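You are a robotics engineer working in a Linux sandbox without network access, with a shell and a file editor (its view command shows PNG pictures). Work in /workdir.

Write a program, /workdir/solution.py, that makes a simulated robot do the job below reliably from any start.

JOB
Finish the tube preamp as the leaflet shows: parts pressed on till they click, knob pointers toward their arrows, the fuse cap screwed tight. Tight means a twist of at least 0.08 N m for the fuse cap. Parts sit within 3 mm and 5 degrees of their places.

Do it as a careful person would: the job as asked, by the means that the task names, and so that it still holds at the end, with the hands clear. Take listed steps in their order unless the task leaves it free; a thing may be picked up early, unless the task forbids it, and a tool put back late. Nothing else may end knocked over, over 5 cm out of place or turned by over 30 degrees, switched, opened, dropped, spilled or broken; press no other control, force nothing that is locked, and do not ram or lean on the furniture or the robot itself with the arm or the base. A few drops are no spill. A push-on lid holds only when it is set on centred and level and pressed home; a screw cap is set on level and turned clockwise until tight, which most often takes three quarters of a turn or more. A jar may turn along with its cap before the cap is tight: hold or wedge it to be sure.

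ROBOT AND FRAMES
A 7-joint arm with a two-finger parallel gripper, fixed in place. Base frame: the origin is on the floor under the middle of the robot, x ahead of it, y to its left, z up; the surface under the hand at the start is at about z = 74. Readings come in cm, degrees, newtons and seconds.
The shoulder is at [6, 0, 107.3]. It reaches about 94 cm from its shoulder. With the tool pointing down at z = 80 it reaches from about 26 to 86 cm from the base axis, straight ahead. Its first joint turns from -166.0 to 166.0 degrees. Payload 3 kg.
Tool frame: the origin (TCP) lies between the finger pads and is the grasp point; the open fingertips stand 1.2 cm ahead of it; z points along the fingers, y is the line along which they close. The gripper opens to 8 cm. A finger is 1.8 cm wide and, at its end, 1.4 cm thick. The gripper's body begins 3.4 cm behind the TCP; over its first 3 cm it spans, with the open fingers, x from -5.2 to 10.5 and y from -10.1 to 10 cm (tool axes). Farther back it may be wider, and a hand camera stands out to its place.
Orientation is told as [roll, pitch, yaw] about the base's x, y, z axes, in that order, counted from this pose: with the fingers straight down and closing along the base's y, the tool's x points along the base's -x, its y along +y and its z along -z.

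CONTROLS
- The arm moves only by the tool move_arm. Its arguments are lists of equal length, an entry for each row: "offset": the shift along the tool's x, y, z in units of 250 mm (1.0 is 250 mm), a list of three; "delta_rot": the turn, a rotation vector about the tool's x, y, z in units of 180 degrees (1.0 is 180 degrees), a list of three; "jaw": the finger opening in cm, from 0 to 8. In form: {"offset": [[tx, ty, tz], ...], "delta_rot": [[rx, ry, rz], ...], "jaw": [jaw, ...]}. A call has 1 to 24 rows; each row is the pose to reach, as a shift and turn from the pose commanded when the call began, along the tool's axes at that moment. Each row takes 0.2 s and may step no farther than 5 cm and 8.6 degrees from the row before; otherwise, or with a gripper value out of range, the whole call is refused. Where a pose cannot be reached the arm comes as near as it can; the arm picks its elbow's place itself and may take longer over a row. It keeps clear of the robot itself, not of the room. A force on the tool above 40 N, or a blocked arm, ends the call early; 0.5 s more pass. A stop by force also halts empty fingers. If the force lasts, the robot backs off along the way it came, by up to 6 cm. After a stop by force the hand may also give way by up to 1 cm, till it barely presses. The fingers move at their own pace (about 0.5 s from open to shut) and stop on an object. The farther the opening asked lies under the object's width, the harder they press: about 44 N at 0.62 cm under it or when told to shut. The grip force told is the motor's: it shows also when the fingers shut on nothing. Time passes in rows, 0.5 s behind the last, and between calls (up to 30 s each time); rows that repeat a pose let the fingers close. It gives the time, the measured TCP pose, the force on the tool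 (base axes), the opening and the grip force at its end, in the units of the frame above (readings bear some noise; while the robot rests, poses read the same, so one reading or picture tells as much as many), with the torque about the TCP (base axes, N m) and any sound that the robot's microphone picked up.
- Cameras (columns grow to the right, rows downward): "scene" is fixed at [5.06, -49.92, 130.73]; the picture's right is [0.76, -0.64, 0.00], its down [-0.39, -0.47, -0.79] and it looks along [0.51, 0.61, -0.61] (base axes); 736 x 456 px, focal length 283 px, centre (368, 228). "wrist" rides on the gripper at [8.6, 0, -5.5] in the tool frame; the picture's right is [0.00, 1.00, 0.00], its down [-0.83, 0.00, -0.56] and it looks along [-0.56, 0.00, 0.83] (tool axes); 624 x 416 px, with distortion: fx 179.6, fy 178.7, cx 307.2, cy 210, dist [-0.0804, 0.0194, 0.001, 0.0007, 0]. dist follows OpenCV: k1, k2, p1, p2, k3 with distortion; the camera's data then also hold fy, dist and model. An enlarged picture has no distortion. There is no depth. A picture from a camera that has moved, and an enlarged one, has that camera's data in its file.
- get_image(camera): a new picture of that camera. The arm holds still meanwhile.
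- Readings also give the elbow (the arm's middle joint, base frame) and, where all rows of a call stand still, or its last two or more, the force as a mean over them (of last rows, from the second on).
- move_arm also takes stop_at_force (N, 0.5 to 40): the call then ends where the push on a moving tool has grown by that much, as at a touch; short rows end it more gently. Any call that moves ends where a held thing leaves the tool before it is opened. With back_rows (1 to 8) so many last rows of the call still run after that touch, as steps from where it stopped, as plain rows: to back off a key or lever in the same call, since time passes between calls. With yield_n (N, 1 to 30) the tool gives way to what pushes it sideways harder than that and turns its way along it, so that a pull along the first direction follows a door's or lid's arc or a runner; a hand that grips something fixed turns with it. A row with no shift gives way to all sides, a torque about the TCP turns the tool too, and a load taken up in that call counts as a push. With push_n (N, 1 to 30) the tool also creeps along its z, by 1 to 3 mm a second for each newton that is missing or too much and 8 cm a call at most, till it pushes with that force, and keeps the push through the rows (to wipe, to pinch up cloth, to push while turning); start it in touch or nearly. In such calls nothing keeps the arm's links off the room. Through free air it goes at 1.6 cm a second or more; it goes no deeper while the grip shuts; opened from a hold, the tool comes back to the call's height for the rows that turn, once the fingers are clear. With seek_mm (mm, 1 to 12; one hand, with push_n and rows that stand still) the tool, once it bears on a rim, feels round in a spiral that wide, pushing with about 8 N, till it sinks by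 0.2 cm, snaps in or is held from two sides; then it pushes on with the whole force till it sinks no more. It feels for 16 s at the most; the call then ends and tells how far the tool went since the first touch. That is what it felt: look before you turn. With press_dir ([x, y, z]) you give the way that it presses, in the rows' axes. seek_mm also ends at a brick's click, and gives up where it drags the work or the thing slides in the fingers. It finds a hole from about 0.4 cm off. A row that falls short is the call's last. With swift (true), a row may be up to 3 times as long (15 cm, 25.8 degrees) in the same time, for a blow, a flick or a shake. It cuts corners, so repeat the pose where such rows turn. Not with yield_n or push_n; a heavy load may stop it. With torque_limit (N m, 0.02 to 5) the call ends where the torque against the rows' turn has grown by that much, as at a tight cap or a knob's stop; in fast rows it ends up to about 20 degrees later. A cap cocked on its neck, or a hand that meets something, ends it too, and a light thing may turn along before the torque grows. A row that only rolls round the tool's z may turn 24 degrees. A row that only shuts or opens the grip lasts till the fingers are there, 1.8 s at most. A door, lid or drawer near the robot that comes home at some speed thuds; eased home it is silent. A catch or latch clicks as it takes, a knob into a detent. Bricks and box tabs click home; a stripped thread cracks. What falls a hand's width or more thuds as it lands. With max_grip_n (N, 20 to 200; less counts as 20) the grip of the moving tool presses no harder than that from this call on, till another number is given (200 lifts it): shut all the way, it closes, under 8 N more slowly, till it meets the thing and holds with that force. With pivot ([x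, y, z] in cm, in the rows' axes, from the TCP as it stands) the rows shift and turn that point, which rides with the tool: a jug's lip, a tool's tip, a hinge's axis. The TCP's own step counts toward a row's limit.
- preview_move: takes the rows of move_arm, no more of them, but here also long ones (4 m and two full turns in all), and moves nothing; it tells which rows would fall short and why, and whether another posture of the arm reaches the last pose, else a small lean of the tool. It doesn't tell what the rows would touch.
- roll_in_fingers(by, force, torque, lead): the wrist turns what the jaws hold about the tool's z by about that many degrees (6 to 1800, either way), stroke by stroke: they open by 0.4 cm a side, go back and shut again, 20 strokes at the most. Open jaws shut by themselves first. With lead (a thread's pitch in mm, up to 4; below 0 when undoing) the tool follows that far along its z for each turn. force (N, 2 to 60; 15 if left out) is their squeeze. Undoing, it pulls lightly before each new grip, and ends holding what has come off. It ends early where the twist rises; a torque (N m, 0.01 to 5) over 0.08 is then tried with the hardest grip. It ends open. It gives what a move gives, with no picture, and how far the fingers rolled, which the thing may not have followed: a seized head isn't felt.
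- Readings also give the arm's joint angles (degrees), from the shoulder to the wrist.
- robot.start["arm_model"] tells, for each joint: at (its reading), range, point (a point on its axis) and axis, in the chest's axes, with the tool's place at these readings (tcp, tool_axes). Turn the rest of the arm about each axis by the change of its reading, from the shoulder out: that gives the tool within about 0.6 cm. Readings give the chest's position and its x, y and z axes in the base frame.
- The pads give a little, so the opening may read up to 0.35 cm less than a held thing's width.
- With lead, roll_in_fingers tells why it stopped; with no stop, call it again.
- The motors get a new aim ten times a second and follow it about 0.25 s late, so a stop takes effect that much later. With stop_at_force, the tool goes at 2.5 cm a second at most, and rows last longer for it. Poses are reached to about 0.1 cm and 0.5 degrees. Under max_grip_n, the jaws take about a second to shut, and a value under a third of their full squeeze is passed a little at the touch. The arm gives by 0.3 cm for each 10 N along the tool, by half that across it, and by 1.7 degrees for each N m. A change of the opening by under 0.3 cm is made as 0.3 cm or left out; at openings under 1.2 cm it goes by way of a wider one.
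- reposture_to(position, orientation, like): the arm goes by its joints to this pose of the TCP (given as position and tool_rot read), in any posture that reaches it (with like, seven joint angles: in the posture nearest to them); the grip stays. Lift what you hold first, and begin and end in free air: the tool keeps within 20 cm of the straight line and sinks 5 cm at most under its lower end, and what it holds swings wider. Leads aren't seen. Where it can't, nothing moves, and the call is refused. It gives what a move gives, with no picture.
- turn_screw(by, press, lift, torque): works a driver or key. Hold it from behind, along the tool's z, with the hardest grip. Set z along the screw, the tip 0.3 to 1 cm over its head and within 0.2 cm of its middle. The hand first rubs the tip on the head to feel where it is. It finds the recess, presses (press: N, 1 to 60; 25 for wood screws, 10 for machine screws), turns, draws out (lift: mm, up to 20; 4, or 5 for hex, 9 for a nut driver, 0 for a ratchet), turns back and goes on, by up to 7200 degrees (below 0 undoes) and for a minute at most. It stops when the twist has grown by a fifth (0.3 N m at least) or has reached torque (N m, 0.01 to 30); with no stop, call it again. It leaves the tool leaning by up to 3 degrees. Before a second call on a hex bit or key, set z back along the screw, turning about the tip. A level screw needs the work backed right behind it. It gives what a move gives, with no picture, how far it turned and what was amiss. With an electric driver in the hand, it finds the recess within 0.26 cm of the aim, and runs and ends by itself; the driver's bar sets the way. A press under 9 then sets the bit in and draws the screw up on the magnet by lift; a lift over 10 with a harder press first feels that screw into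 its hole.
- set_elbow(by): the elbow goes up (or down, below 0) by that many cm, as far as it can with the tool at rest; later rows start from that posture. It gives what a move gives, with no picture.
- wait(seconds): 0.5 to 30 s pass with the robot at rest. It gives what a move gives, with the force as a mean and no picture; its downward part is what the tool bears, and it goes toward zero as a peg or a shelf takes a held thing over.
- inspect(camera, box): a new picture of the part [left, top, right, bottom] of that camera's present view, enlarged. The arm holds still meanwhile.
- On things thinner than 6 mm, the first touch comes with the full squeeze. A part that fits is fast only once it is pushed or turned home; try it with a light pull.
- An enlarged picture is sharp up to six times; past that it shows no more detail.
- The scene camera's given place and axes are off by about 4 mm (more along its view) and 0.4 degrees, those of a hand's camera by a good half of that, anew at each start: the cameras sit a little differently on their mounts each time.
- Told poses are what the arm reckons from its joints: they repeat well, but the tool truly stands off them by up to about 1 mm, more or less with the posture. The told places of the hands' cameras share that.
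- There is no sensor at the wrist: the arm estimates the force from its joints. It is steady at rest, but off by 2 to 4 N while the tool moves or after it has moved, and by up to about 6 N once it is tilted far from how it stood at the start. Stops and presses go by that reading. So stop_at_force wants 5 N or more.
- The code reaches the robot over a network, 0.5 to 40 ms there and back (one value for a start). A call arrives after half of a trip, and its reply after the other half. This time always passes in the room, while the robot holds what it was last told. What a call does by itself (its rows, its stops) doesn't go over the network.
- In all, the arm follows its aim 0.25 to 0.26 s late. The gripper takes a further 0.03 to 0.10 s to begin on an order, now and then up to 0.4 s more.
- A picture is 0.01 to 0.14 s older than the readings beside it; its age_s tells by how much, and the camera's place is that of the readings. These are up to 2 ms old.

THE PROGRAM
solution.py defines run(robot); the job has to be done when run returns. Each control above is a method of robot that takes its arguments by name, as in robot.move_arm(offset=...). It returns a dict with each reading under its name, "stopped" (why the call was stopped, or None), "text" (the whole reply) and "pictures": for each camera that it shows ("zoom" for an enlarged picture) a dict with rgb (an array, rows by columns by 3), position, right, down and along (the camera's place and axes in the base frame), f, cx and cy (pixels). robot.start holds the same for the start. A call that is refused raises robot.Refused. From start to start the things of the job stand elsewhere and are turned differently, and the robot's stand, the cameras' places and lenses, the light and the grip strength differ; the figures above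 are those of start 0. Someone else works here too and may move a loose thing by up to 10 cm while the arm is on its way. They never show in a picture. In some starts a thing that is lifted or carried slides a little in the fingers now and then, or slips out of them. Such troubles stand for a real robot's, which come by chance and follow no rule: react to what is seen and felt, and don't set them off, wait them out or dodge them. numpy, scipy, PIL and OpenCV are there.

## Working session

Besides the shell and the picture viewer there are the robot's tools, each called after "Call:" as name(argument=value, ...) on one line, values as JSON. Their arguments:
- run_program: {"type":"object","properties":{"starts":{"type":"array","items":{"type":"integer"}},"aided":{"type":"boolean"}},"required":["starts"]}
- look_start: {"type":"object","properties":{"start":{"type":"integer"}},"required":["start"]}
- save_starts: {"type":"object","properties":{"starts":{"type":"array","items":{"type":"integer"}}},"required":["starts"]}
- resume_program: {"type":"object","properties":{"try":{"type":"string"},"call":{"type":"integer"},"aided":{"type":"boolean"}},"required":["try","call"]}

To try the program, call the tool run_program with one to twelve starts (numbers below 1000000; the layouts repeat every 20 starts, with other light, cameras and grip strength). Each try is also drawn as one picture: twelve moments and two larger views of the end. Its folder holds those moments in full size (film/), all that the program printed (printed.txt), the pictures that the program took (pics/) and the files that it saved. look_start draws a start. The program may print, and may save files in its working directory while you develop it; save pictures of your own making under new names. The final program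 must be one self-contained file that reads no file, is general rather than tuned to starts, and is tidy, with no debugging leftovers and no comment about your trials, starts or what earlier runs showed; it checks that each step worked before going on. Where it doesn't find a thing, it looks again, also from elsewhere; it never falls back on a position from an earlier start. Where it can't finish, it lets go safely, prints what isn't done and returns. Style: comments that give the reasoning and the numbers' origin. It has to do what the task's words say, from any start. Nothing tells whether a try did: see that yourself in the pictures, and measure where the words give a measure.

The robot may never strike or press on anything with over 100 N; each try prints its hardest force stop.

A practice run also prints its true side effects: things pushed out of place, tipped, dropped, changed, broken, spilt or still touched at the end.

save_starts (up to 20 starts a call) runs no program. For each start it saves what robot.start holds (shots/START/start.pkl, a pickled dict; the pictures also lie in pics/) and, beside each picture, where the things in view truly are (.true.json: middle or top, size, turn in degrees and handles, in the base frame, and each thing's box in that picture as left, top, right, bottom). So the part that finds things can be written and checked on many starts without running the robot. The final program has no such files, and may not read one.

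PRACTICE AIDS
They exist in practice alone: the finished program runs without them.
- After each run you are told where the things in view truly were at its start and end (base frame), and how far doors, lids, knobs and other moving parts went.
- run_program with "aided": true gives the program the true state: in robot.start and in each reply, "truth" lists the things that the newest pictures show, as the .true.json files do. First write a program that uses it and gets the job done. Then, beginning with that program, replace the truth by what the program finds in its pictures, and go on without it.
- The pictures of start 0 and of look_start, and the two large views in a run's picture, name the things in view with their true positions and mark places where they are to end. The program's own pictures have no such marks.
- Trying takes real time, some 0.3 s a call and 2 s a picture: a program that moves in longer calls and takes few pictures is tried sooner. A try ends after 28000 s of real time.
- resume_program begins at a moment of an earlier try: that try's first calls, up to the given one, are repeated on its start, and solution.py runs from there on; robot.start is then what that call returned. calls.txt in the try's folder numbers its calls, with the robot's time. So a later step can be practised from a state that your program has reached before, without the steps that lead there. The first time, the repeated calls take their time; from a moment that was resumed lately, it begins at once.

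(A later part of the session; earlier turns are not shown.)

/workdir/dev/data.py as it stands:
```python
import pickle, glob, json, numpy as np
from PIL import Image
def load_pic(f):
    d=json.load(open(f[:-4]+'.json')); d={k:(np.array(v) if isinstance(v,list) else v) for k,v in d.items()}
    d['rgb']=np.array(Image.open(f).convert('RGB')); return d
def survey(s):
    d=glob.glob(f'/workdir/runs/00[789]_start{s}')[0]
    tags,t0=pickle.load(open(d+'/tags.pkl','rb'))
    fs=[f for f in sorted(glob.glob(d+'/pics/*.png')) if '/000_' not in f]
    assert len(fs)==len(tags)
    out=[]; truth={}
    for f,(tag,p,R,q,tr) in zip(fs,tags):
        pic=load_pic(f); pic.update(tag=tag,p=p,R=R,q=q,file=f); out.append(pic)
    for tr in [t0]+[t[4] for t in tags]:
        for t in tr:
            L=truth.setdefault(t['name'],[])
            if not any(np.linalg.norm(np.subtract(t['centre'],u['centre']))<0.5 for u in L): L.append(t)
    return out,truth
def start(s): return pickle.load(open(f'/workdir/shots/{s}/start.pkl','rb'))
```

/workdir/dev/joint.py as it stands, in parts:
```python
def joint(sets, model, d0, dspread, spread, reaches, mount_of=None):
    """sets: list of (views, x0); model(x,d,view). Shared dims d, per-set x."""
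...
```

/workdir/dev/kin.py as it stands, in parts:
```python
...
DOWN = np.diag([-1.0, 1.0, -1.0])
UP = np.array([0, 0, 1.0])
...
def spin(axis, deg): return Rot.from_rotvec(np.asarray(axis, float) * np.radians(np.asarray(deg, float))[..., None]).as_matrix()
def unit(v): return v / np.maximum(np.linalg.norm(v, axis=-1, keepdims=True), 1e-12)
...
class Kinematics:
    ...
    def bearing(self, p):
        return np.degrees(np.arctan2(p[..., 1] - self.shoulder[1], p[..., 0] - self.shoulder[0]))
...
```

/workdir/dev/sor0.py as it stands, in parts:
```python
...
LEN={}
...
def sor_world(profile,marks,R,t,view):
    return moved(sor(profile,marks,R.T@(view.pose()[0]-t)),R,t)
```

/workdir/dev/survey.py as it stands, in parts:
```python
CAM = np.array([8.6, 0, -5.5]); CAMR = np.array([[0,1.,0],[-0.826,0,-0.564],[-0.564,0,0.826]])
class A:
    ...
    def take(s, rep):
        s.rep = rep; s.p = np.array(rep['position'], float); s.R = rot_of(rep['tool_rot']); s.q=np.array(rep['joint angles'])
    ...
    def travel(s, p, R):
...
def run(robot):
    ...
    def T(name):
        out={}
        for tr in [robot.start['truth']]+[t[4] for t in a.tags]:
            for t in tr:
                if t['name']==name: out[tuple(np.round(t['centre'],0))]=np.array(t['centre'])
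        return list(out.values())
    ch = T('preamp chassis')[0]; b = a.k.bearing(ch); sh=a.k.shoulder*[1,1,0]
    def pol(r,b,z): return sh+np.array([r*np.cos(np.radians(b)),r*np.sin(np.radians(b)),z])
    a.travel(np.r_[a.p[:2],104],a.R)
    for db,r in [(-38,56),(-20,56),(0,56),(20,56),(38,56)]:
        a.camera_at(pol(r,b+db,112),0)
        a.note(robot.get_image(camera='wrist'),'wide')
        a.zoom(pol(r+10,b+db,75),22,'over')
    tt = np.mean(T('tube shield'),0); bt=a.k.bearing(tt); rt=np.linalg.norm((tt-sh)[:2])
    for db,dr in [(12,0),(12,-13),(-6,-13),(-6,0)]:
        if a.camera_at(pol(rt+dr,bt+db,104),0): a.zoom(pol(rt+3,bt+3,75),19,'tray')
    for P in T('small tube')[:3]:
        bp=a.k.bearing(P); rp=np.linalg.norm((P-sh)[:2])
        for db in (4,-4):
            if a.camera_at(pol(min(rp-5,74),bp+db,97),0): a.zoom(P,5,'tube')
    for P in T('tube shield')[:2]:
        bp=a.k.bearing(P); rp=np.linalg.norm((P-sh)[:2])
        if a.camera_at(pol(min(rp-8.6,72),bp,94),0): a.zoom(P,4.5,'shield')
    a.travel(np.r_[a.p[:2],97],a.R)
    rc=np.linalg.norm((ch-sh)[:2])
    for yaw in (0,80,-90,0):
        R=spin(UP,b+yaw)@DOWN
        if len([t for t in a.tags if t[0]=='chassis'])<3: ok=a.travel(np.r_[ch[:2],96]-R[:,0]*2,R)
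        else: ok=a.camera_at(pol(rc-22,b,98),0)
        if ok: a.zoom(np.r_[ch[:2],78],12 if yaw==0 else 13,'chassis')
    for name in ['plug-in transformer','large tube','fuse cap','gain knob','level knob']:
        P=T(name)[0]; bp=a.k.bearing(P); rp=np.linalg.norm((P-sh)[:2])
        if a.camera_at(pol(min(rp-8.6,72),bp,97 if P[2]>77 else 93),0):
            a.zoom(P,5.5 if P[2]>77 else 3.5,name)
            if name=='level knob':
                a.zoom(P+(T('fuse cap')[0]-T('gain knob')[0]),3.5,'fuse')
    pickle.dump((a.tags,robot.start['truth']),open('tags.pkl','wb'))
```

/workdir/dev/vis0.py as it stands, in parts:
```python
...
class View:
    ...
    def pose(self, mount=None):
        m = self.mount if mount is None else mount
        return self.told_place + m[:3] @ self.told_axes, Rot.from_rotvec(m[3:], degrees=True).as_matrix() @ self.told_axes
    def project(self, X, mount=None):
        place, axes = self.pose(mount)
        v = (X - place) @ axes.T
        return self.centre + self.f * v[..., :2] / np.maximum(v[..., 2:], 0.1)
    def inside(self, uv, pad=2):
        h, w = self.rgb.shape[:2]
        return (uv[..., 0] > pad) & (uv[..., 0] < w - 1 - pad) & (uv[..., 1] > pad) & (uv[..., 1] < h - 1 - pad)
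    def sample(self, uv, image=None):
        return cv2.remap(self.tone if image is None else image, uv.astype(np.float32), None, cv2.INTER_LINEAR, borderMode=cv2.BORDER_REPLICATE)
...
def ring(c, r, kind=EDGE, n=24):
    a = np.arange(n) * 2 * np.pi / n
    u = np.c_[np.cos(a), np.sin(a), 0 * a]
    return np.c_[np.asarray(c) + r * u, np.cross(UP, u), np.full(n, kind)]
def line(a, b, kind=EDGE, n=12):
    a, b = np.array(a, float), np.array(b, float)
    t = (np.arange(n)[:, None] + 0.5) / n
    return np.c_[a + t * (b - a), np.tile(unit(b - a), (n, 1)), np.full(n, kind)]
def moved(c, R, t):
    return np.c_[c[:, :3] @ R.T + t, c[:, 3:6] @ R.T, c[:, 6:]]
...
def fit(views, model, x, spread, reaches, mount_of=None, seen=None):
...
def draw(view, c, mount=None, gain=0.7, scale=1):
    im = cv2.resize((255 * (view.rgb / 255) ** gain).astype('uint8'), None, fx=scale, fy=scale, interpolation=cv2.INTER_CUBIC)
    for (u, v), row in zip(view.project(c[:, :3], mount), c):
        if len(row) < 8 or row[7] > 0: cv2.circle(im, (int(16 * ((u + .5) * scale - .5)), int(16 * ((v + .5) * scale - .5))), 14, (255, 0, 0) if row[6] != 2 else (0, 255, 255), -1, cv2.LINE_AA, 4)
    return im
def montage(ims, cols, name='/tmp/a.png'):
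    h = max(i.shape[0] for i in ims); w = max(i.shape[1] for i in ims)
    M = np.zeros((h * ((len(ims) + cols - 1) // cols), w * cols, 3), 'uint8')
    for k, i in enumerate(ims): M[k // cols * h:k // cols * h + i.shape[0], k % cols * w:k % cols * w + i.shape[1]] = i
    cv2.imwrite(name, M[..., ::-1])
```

View /tmp/a.png

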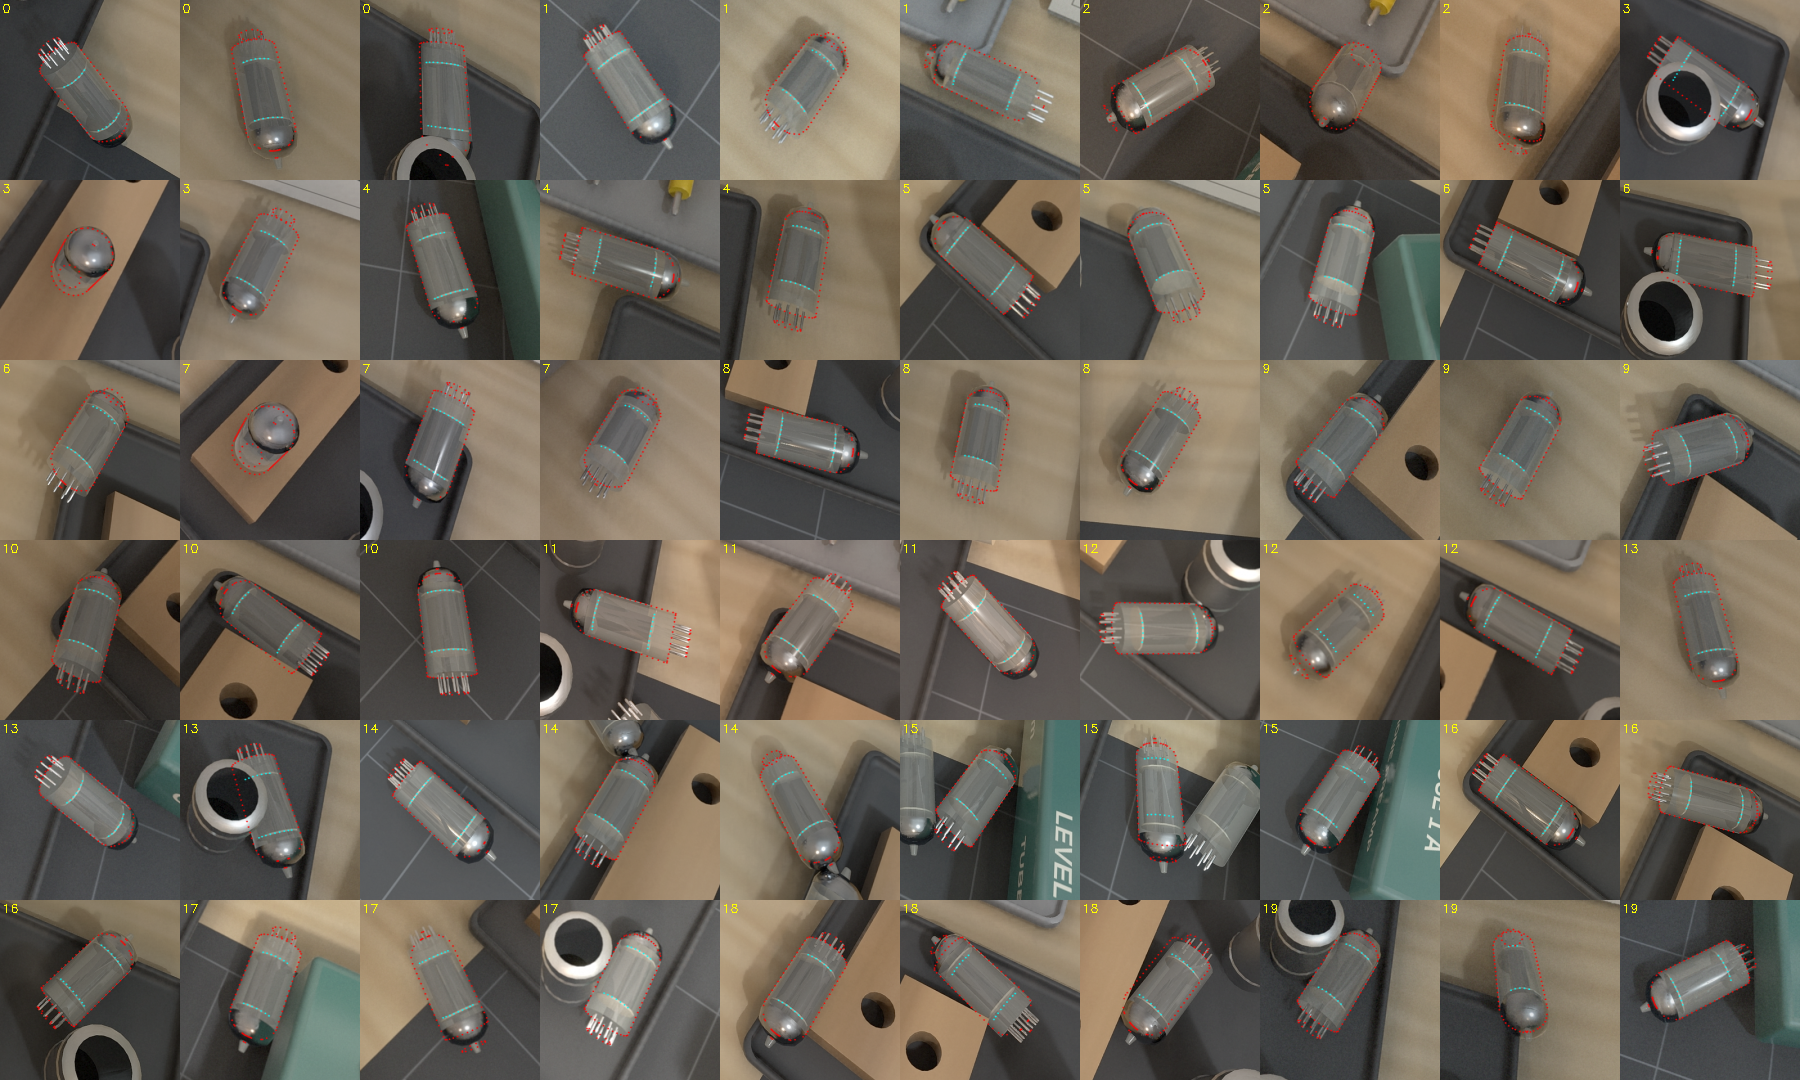

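```bash
cd /workdir && cat > /tmp/t2.py <<'EOF'
import sys; sys.path.insert(0,'dev')
from data import *
for f in ('kin','vis0','joint','sor0'): exec(open(f'dev/{f}.py').read())
M=pickle.load(open('dev/mounts.pkl','rb')); TB=pickle.load(open('dev/tubes.pkl','rb'))
def rect(v,c,a,W,H,s=50):
    e=v.pose()[0]-c; side=unit(np.cross(a,e))
    U,Vv=np.meshgrid(np.arange(-W*s,W*s)/s,-np.arange(-H*s,H*s)/s)
    return v.sample(v.project(c+U[...,None]*side+Vv[...,None]*a),v.rgb).astype(float), np.degrees(np.arccos(unit(e)@a))
def grid(im,s=50):
    im=(255*(im/im.max())**.8).astype('uint8'); H,W=im.shape[:2]
    for k in np.arange(-10,10,.5):
        y=int(H/2-k*s); x=int(W/2+k*s)
        cv2.line(im,(0,y),(12 if k%1 else 25,y),(255,0,0)); cv2.line(im,(x,0),(x,12 if k%1 else 25),(255,0,0))
        if k%1==0: cv2.putText(im,str(int(k)),(26,y+4),0,.4,(255,0,0))
    return im
acc=[]
for s in range(20):
    p,t=survey(s); mount=M[s][3:9]-[0,0,.047,0,0,0]
    for ss,c,a in TB:
        if ss!=s: continue
        for x in p:
            if x['tag']!='tube': continue
            v=View(x,mount)
            if np.linalg.norm(v.project(c)-[312,207])<70:
                im,ang=rect(v,c,a,2,3.5,80)
                if abs(ang-90)<8: acc.append(im)
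print(len(acc))
ims=[grid(np.median(acc,0),80),grid(acc[0],80),grid(acc[5],80)]
import glob
P=[load_pic(f'runs/004_start2/pics/0{n}_zoom.png') for n in (19,19,20,20,21,29)]; p,t=survey(2); mount=M[2][3:9]-[0,0,.047,0,0,0]
for x,(n,k) in zip(P,[('plug-in transformer',0),('large tube',0),('gain knob',0),('fuse cap',0),('fuse',0),('tube shield',1)]):
    c=np.array(sorted(t[n],key=lambda u:u['centre'][0])[k]['centre']); s=50 if n in('large tube','plug-in transformer','tube shield') else 80
    im,ang=rect(View(x,mount),c,UP,160/s,280/s,s); print(n,c,ang); ims.append(grid(im,s))
montage(ims,5)
EOF
python3 /tmp/t2.py
```

```text
41
plug-in transformer [70.3 -3.9 77.9] 59.82098723932818
large tube [ 70.1 -10.5  78.9] 61.52771406992475
gain knob [62.8 -3.6 75.5] 44.81242950981883
fuse cap [ 61.6 -10.2  76.1] 43.48837094510772
fuse [ 54.1 -10.   76.1] 25.25518307201503
tube shield [63.5 39.8 77.2] 41.91385099936289
```

View /tmp/a.png

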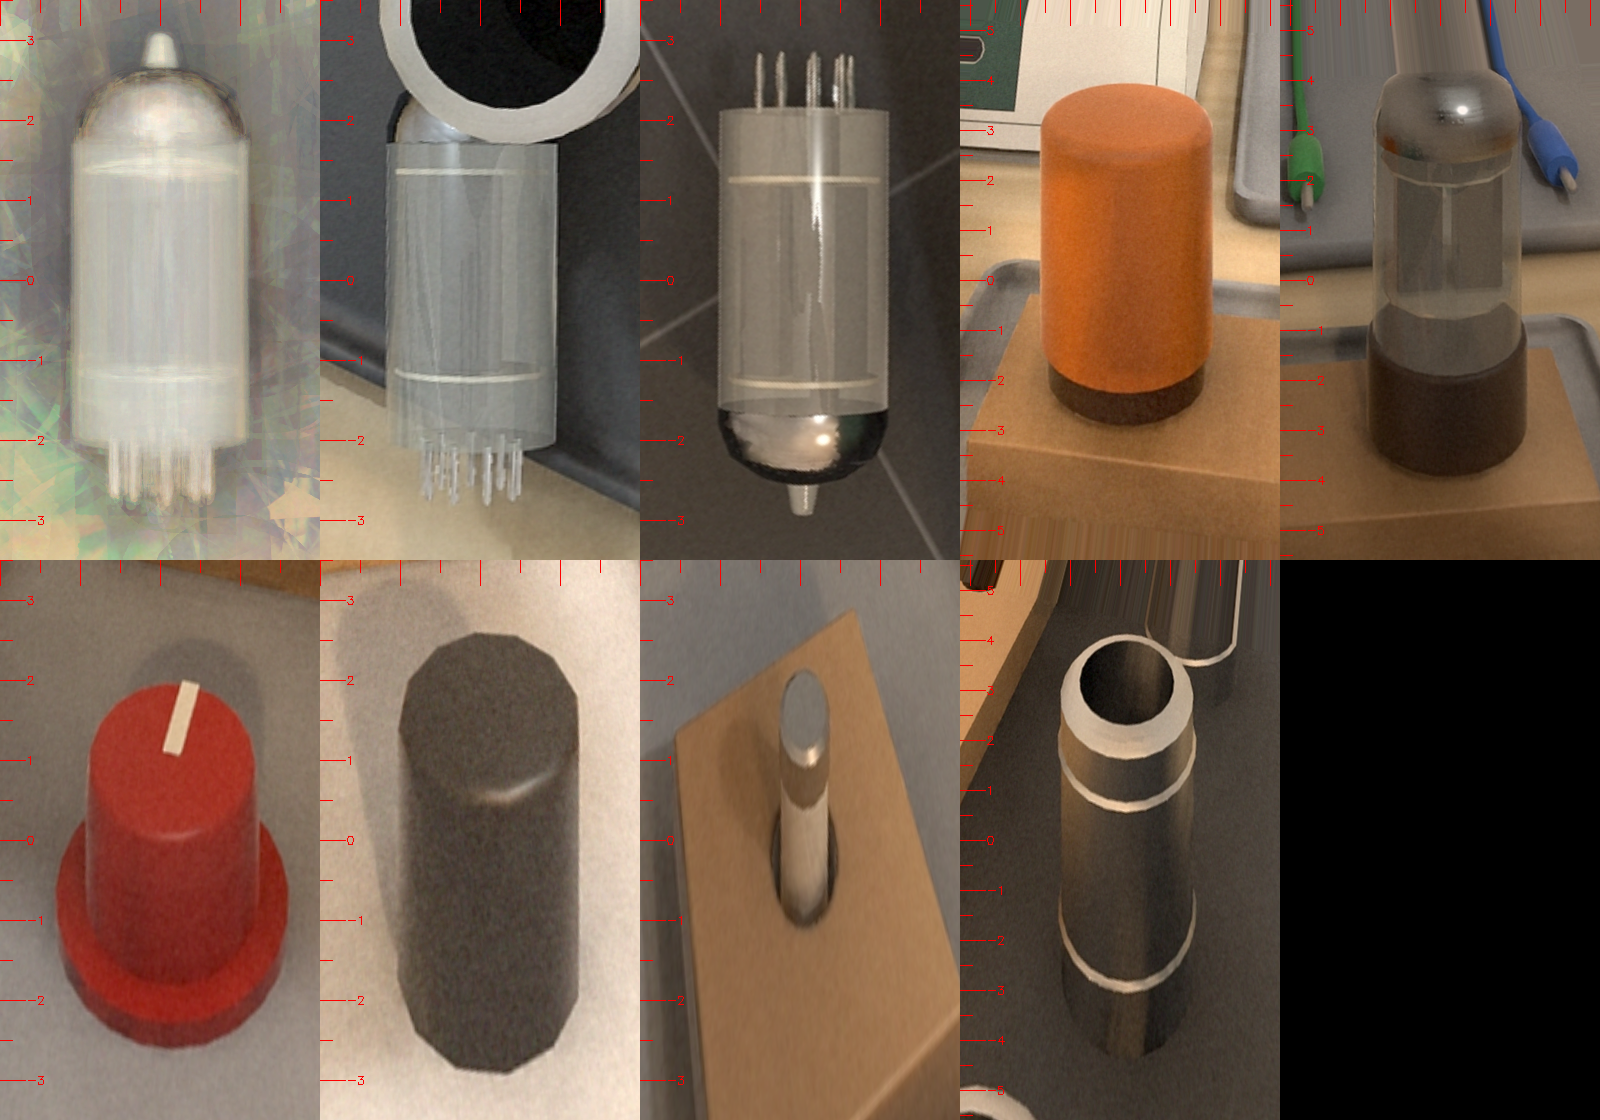

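```bash
cd /workdir && cat > /tmp/t3.py <<'EOF'
import sys; sys.path.insert(0,'dev')
from data import *
for f in ('kin','vis0','joint','sor0'): exec(open(f'dev/{f}.py').read())
np.set_printoptions(precision=3,suppress=True,linewidth=200)
M=pickle.load(open('dev/mounts.pkl','rb'))
def dome(h,r,top): return [(h+(top-h)*np.sin(a),r*np.cos(a)) for a in np.radians([0,25,50,75])]+[(top,0)]
parts={
'plug-in transformer':(74.8,[1.1,1.55,1.75,1.7,6.0,1.45,6.3],lambda d:([(d[0],0),(d[0],d[1]),(d[2],d[1]),(d[2],d[3]),(d[4],d[3]),((d[4]+2.4*d[6])/3.4,(d[5]+2.4*d[3])/3.4),(d[6],d[5]),(d[6],0)],[]),19,'plug-in transformer'),
'large tube':(74.8,[1.1,1.6,3.0,1.48,7.0,8.3,6.6,1.3],lambda d:([(d[0],0),(d[0],d[1]),(d[2],d[1]),(d[2],d[3])]+dome(d[4],d[3],d[5]),[(d[2],d[3],0),(d[4],d[3],0),(d[6],d[7],2)]),19,'large tube'),
'gain knob':(74.5,[0,1.45,.35,1.1,1.95,1.03],lambda d:([(d[0],0),(d[0],d[1]),(d[2],d[1]),(d[2],d[3]),(d[4],d[5]),(d[4],0)],[(d[2],d[1],0),(d[2],d[3],0),(d[4],d[5],0)]),20,'gain knob'),
'fuse cap':(74.5,[0,1.13,3.15,1.12],lambda d:([(d[0],0),(d[0],d[1]),(d[2],d[3]),(d[2],0)],[(d[2],d[3],0)]),20,'fuse cap'),
'fuse':(74.5,[1.4,.31,3.2,2.6,.42],lambda d:([(d[0],0),(d[0],d[1]),(d[2],d[1]),(d[2],0)],[(d[2],d[1],0),(d[3],d[1],0),(d[0],d[4],0)]),21,'fuse'),
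'tube shield':(74.5,[0,1.32,5.3,5.5,.92,1.1,4.45,1.34],lambda d:([(d[0],0),(d[0],d[1]),(d[2],d[1]),(d[3],d[4]),(d[3],0)],[(d[2],d[1],1),(d[3],d[4],-1),(d[5],d[7],2),(d[6],d[7],2)]),29,'shield'),
}
SV=[survey(s) for s in range(20)]; ims=[]
for name,(z0,d0,fn,extra,tag) in parts.items():
    sets=[]; LEN.clear()
    for s,(p,t) in enumerate(SV):
        mount=M[s][3:9]-[0,0,.047,0,0,0]
        for tr in t.get(name,[]):
            c=np.r_[tr['centre'][:2],z0]
            X=[x for x in p if x['tag'] in (tag,)]+([load_pic(f'runs/004_start2/pics/0{extra}_zoom.png')]*3 if s==2 else [])
            V=[View(x,mount) for x in X]; V=[v for v in V if v.inside(v.project(c+2*UP),90)]
            if not V: continue
            V+=[v for v in [View(x,mount) for x in p if x['tag'] in('tray','over','chassis')] if v.inside(v.project(c+2*UP),30)][:2]
            for v in V: v.c=c
            sets.append((V,np.zeros(3)))
    model=lambda x,d,v: sor_world(*fn(d),np.eye(3),v.c+x,v)
    d,xs=joint(sets,model,np.array(d0,float),.15,[.08,.08,.05],[.12,.12,.08,.08,.05,.05,.03,.03])
    print(name,len(sets),d,np.mean(xs,0),np.std(xs,0))
    for i in (2,7):
        v=sets[i][0][0 if i==7 else -3]; u=v.project(v.c+UP*(d0[-1] if 0 else 2.5)).astype(int)
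        im=np.pad(draw(v,model(xs[i],d,v)),((200,200),(200,200),(0,0)))[u[1]+20:u[1]+380,u[0]+70:u[0]+330]; ims.append(im[::-1,::-1])
montage(ims,6)
EOF
python3 /tmp/t3.py
```

```text
score,ms [0.661 0.344]
plug-in transformer 20 [1.302 1.616 1.955 1.717 6.071 1.123 6.517] [ 0.023 -0.01   0.004] [0.059 0.049 0.06 ]
score,ms [0.574 0.434]
large tube 20 [1.248 1.58  3.094 1.489 7.077 8.537 6.6   1.3  ] [ 0.03  -0.024  0.003] [0.05  0.06  0.046]
score,ms [0.687 0.451]
gain knob 20 [0.154 1.453 0.251 1.101 1.896 1.031] [0.052 0.014 0.   ] [0.052 0.069 0.067]
score,ms [0.697 0.609]
fuse cap 20 [-0.122  1.091  3.075  1.114] [ 0.05  -0.018 -0.001] [0.056 0.05  0.071]
score,ms [0.618 0.668]
fuse 20 [1.438 0.277 3.204 2.578 0.428] [ 0.003 -0.032  0.   ] [0.051 0.029 0.044]
score,ms [0.605 0.563]
tube shield 40 [0.118 1.321 5.593 5.851 0.915 1.462 4.731 1.343] [-0.008 -0.022  0.004] [0.053 0.051 0.082]
```

View /tmp/a.png

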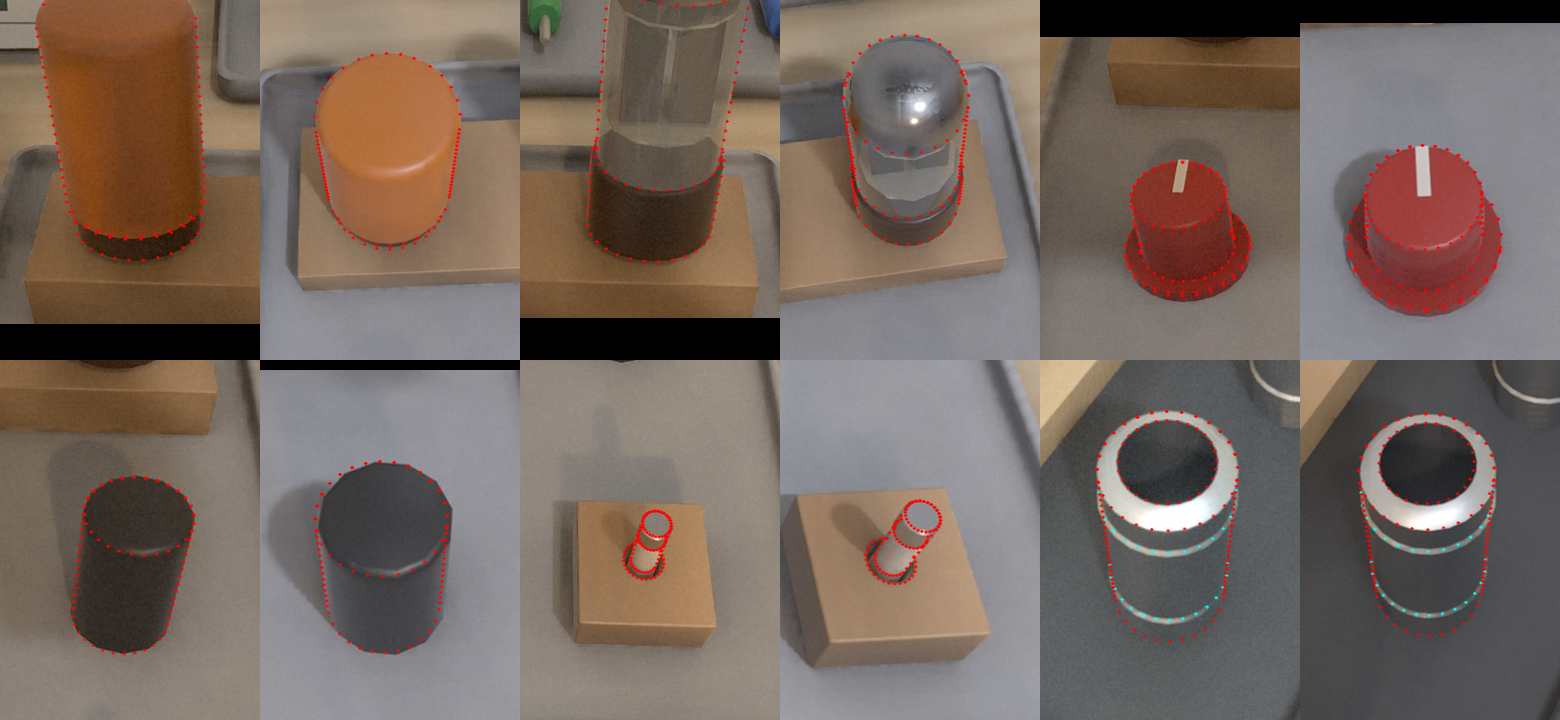

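```bash
cd /workdir
cat > /tmp/t4.py <<'EOF'
import sys; sys.path.insert(0,'dev')
from data import *
for f in ('kin','vis0'): exec(open(f'dev/{f}.py').read())
ims=[]
for s in (0,4,6,9,12,17):
    p,t=survey(s); tt=t['tube tray'][0]; R=spin(UP,tt['yaw']+90); c=np.r_[tt['centre'][:2],74]
    S=7; Y,X=np.meshgrid(-np.arange(-50*S,80*S)/S,-np.arange(-35*S,30*S)/S)
    W=np.stack([X,Y,0*X],-1)@R.T+c; best=np.zeros(X.shape); im=np.zeros(X.shape+(3,),'uint8')
    for x in p:
        if x['tag'] not in('over','tray'): continue
        v=View(x,np.zeros(6)); uv=v.project(W); w=v.inside(uv)/np.linalg.norm((W-v.told_place)[...,:2],axis=-1).clip(1)
        m=w>best; im[m]=v.sample(uv,v.rgb)[m]; best[m]=w[m]
    im=(255*(im/255)**.75).astype('uint8')
    for k in range(0,130,10): cv2.line(im,(k*S,0),(k*S,65*S),(0,160,255)); cv2.putText(im,str(50-k),(k*S+2,12),0,.4,(255,0,0))
    for k in range(5,65,10): cv2.line(im,(0,k*S),(130*S,k*S),(0,160,255)); cv2.putText(im,str(35-k),(2,k*S-2),0,.4,(255,0,0))
    ims.append(im)
montage(ims,2)
EOF
python3 /tmp/t4.py
```

```text
(no output)
```

View /tmp/a.png

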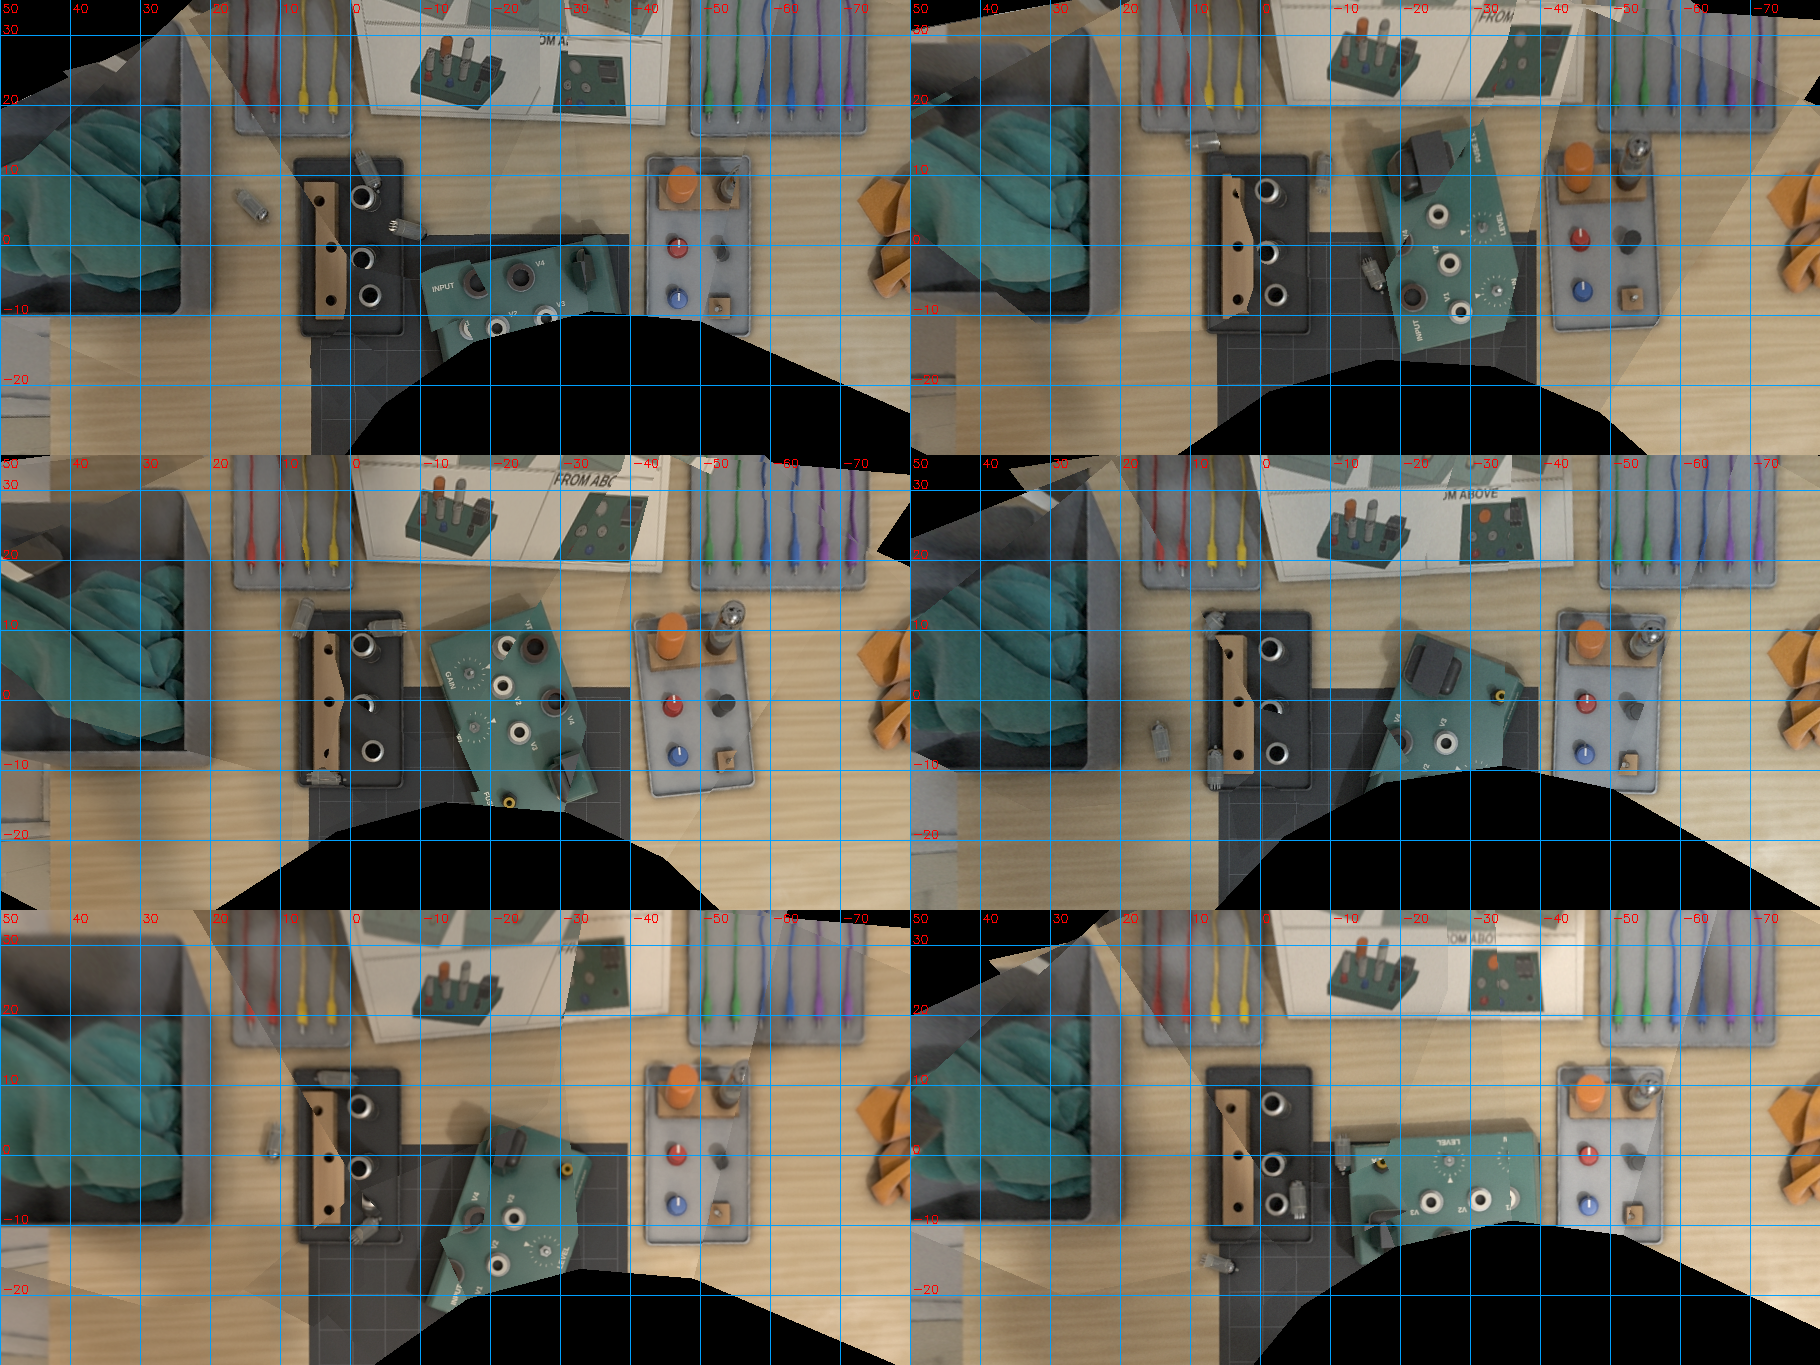

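```bash
cd /workdir
cat > dev/exp1.py <<'EOF'
def brief(tag, r):
    extra=[l for l in r['text'].split('\n') if l.split(':')[0] not in ('time_s','position','tool_rot','force','ft_torque','gripper_width','grip_force','joint angles','elbow','chest position','chest axes',"joints allow a turn about the tool's z of")]
    print(' ',tag,r.get('time_s'),r.get('position'),'F',r.get('force'),'Tz',r.get('ft_torque',[0,0,0])[2],'w',r.get('gripper_width'),r.get('grip_force'),r['stopped'] or '',extra or '')
def dome(h,r,top): return [(h+(top-h)*np.sin(a),r*np.cos(a)) for a in np.radians([0,25,50,75])]+[(top,0)]
PARTS={'plug-in transformer':([(1.2,0),(1.2,1.6),(1.9,1.6),(1.9,1.71),(6.0,1.71),(6.25,1.58),(6.4,1.25),(6.4,0)],[]),
'large tube':([(1.2,0),(1.2,1.59),(3.05,1.59),(3.05,1.49)]+dome(7.05,1.49,8.45),[(3.05,1.49,0),(7.05,1.49,0)]),
'gain knob':([(0,0),(0,1.45),(.3,1.45),(.3,1.1),(1.95,1.03),(1.95,0)],[(.3,1.45,0),(1.95,1.03,0)]),
'fuse cap':([(0,0),(0,1.11),(3.15,1.11),(3.15,0)],[(3.15,1.11,0)]),
'fuse':([(1.4,0),(1.4,.3),(3.2,.3),(3.2,0)],[(3.2,.3,0),(2.58,.3,0)]),
'small tube':([(.7,0),(.7,1.05)]+dome(4.35,1.05,5.3),[(4.35,1.05,0)]),
'tube shield':([(0,0),(0,1.32),(5.55,1.32),(5.8,.915),(5.8,0)],[(5.55,1.32,1),(5.8,.915,-1),(1.4,1.34,2),(4.7,1.34,2)])}
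def chassis_shape():
    z=78.8; c=[]
    for x in (-10,-4,2): c+=[ring([x,0,z+1.06],1.14,1),ring([x,0,z+1.06],.64,-1)]
    for x in (-7,0): c+=[ring([x,5.3,z+1.35],1.565,0),ring([x,5.3,z+1.35],.99,-1)]
    c+=[ring([9.5,-4,z+1.8],.67,1),ring([9.5,-4,z+1.8],.32,-1,16)]
    for x in (-8.5,-.5):
        for a in np.radians(np.linspace(-135,135,13)):
            u=np.array([np.sin(a),np.cos(a),0]); c.append(line([x,-5,z]+1.68*u,[x,-5,z]+1.88*u,2,2))
    return np.vstack(c)
class B(A):
    def zoomv(s,P,half):
        v = CAMR @ (s.R.T @ (np.array(P)-s.p) - CAM)
        x, y = v[:2]/v[2]; r2 = x*x+y*y; k = 1 - 0.0804*r2 + 0.0194*r2*r2
        u, w = 307.2 + 179.6*x*k, 210 + 178.7*y*k
        h = min(max(179.6 * half / v[2], 34.7),200)
        u=np.clip(u,1.5*h,624-1.5*h); w=np.clip(w,h,416-h)
        r=s.r.inspect(camera='wrist', box=[int(u - 1.5*h), int(w - h), int(u + 1.5*h), int(w + h)]); s.truth=r.get('truth')
        return View(r['pictures']['zoom'],s.mount)
    def rel(s,tag,d,n=1,rot=0,hold=0,**kw):
        off=[list(s.R.T@np.array(d,float)*(i+1)/n/25) for i in range(n)]; w=[[0,0,rot*(i+1)/n/180] for i in range(n)]
        s.take(s.r.move_arm(offset=off+off[-1:]*hold,delta_rot=w+w[-1:]*hold,jaw=[s.jaw]*(n+hold),**kw))
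        if tag: brief(tag,s.rep)
    def to(s,p,R=None,tag=None,**kw):
        R=s.R if R is None else R; d=s.R.T@(p-s.p); w=Rot.from_matrix(s.R.T@R).as_rotvec(degrees=True); n=int(max(np.linalg.norm(d)/2,np.linalg.norm(w)/6))+1
        t=np.r_[np.arange(1,n+1)/n,1,1][:,None]
        s.take(s.r.move_arm(offset=(t*d/25).tolist(),delta_rot=(t*w/180).tolist(),jaw=[s.jaw]*len(t),**kw))
        if tag: brief(tag,s.rep); print('     err',(s.p-p).round(2))
def run(robot):
    np.set_printoptions(precision=2,suppress=True)
    a=B(robot); a.mount=np.zeros(6); T=robot.start['truth']
    get=lambda n:[t for t in T if t['name']==n]
    ch=get('preamp chassis')[0]; c=np.array(ch['centre']); b=a.k.bearing(c); V=[]
    a.travel(np.r_[a.p[:2],100],a.R)
    for yaw in (0,80,-90,0):
        R=spin(UP,b+yaw)@DOWN
        a.travel(np.r_[c[:2],94]-R[:,0]*2 if len(V)<3 else np.r_[c[:2],90]+R[:,0]*9,R); a.rel(None,[0,0,0],2); V.append(a.zoomv(c,11))
    S=chassis_shape()
    x,sc,rms=fit(V,lambda x,v:moved(S,spin(UP,x[2]),[x[0],x[1],0]),np.r_[c[:2],ch['yaw'],np.zeros(6)],[1,1,2,.12,.12,.3,.15,.15,.15],[.3,.3,.2,.2,.1,.1,.05,.03],lambda x:x[3:9])
    print('chassis',x,sc,rms); a.mount[:]=x[3:9]; CR=spin(UP,x[2]); C0=np.r_[x[:2],0]
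    fuse=np.array(get('fuse cap')[0]['centre'])+spin(UP,get('fuse cap')[0]['yaw']+90)@[-7.5,0,0]
    jobs=[('plug-in transformer',None,74.8,5.4,3.4,(-7,5.3),80.15),('large tube',None,74.8,6.3,3.0,(0,5.3),80.15),
      ('small tube',[t for t in get('small tube') if t['tilt']==0][0]['centre'],75.2,3.9,2.1,(-4,0),79.86),('tube shield',None,74.5,4.8,2.7,(-4,0),84.5),
      ('fuse',fuse,74.5,3.3,.6,(9.5,-4),80.6),('fuse cap',None,74.5,2.8,2.2,(9.5,-4),82.2),('gain knob',None,74.5,2.0,2.1,(-8.5,-5),80.6)]
    for name,P,z0,hg,w,seat,ztop in jobs:
        print(name); P=np.r_[(P if P is not None else get(name)[0]['centre'])[:2],z0]
        R=spin(UP,get('fuse cap')[0]['yaw']+90)@DOWN
        a.jaw=w+2; a.travel(np.r_[a.p[:2],95],a.R); a.travel(np.r_[P[:2],95],R); a.to(P+UP*(hg+7),R)
        v=a.zoomv(P+UP*hg*.6,4); LEN.clear()
        d,sc,rms=fit([v],lambda x,v:sor_world(*PARTS[name],np.eye(3),P+x,v),np.zeros(3),[.3,.3,.03],[.2,.15,.1,.07,.05,.03]); print('  fit',d,sc,rms); P=P+d
        a.to(P+UP*hg,R,'down'); a.jaw=0; a.rel('grip',[0,0,0],2,max_grip_n=40); a.zoomv(a.p-UP*hg*.3,3.5); off=a.R.T@(P-a.p)
        a.to(np.r_[a.p[:2],95],R,'lift'); a.zoomv(a.p-UP*hg*.3,3.5)
        G=C0+CR@np.r_[seat,ztop]; R=spin(UP,x[2]+90)@DOWN
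        a.travel(np.r_[G[:2],95],R); a.to(G+UP*1-R@off,R); a.to(G+UP*.4-R@off,R,'hover'); a.zoomv(G,3)
        a.rel('touch',[0,0,-1.2 if name not in('tube shield','fuse cap','fuse') else -6 if name=='tube shield' else -4],10,stop_at_force=6); print('   foot z',(a.p+a.R@off)[2])
        if name=='fuse cap':
            for i in range(3):
                a.rel('turn',[0,0,0],8,rot=50,push_n=5,torque_limit=0.15); print('   foot z',(a.p+a.R@off)[2],a.rep['tool_rot'])
            a.jaw=3; a.rel('open',[0,0,0],2); a.rel('back',[0,0,0],8,rot=-150)
            a.take(robot.roll_in_fingers(by=400,force=20,torque=0.12,lead=1.5)); brief('roll',a.rep)
        elif name!='fuse':
            for F in (6,12,18,25):
                a.rel(f'push{F}',[0,0,0],8,push_n=F); print('   foot z',(a.p+a.R@off)[2])
            a.zoomv(a.p-UP*hg*.3,3.5)
        a.jaw=w+1; a.rel('open',[0,0,0],3); a.to(a.p+UP*7); a.zoomv(G+UP*2,5)
        print('  truth',[(t['centre'],t['yaw'],t['tilt'],t['foot_top_z']) for t in a.truth if t['name']==name and np.linalg.norm(np.array(t['centre'][:2])-G[:2])<3],G)
EOF
(cat dev/kin.py dev/vis0.py dev/sor0.py; sed '/^def run/,$d' dev/survey.py; cat dev/exp1.py) > solution.py
```

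```text
(no output)
```

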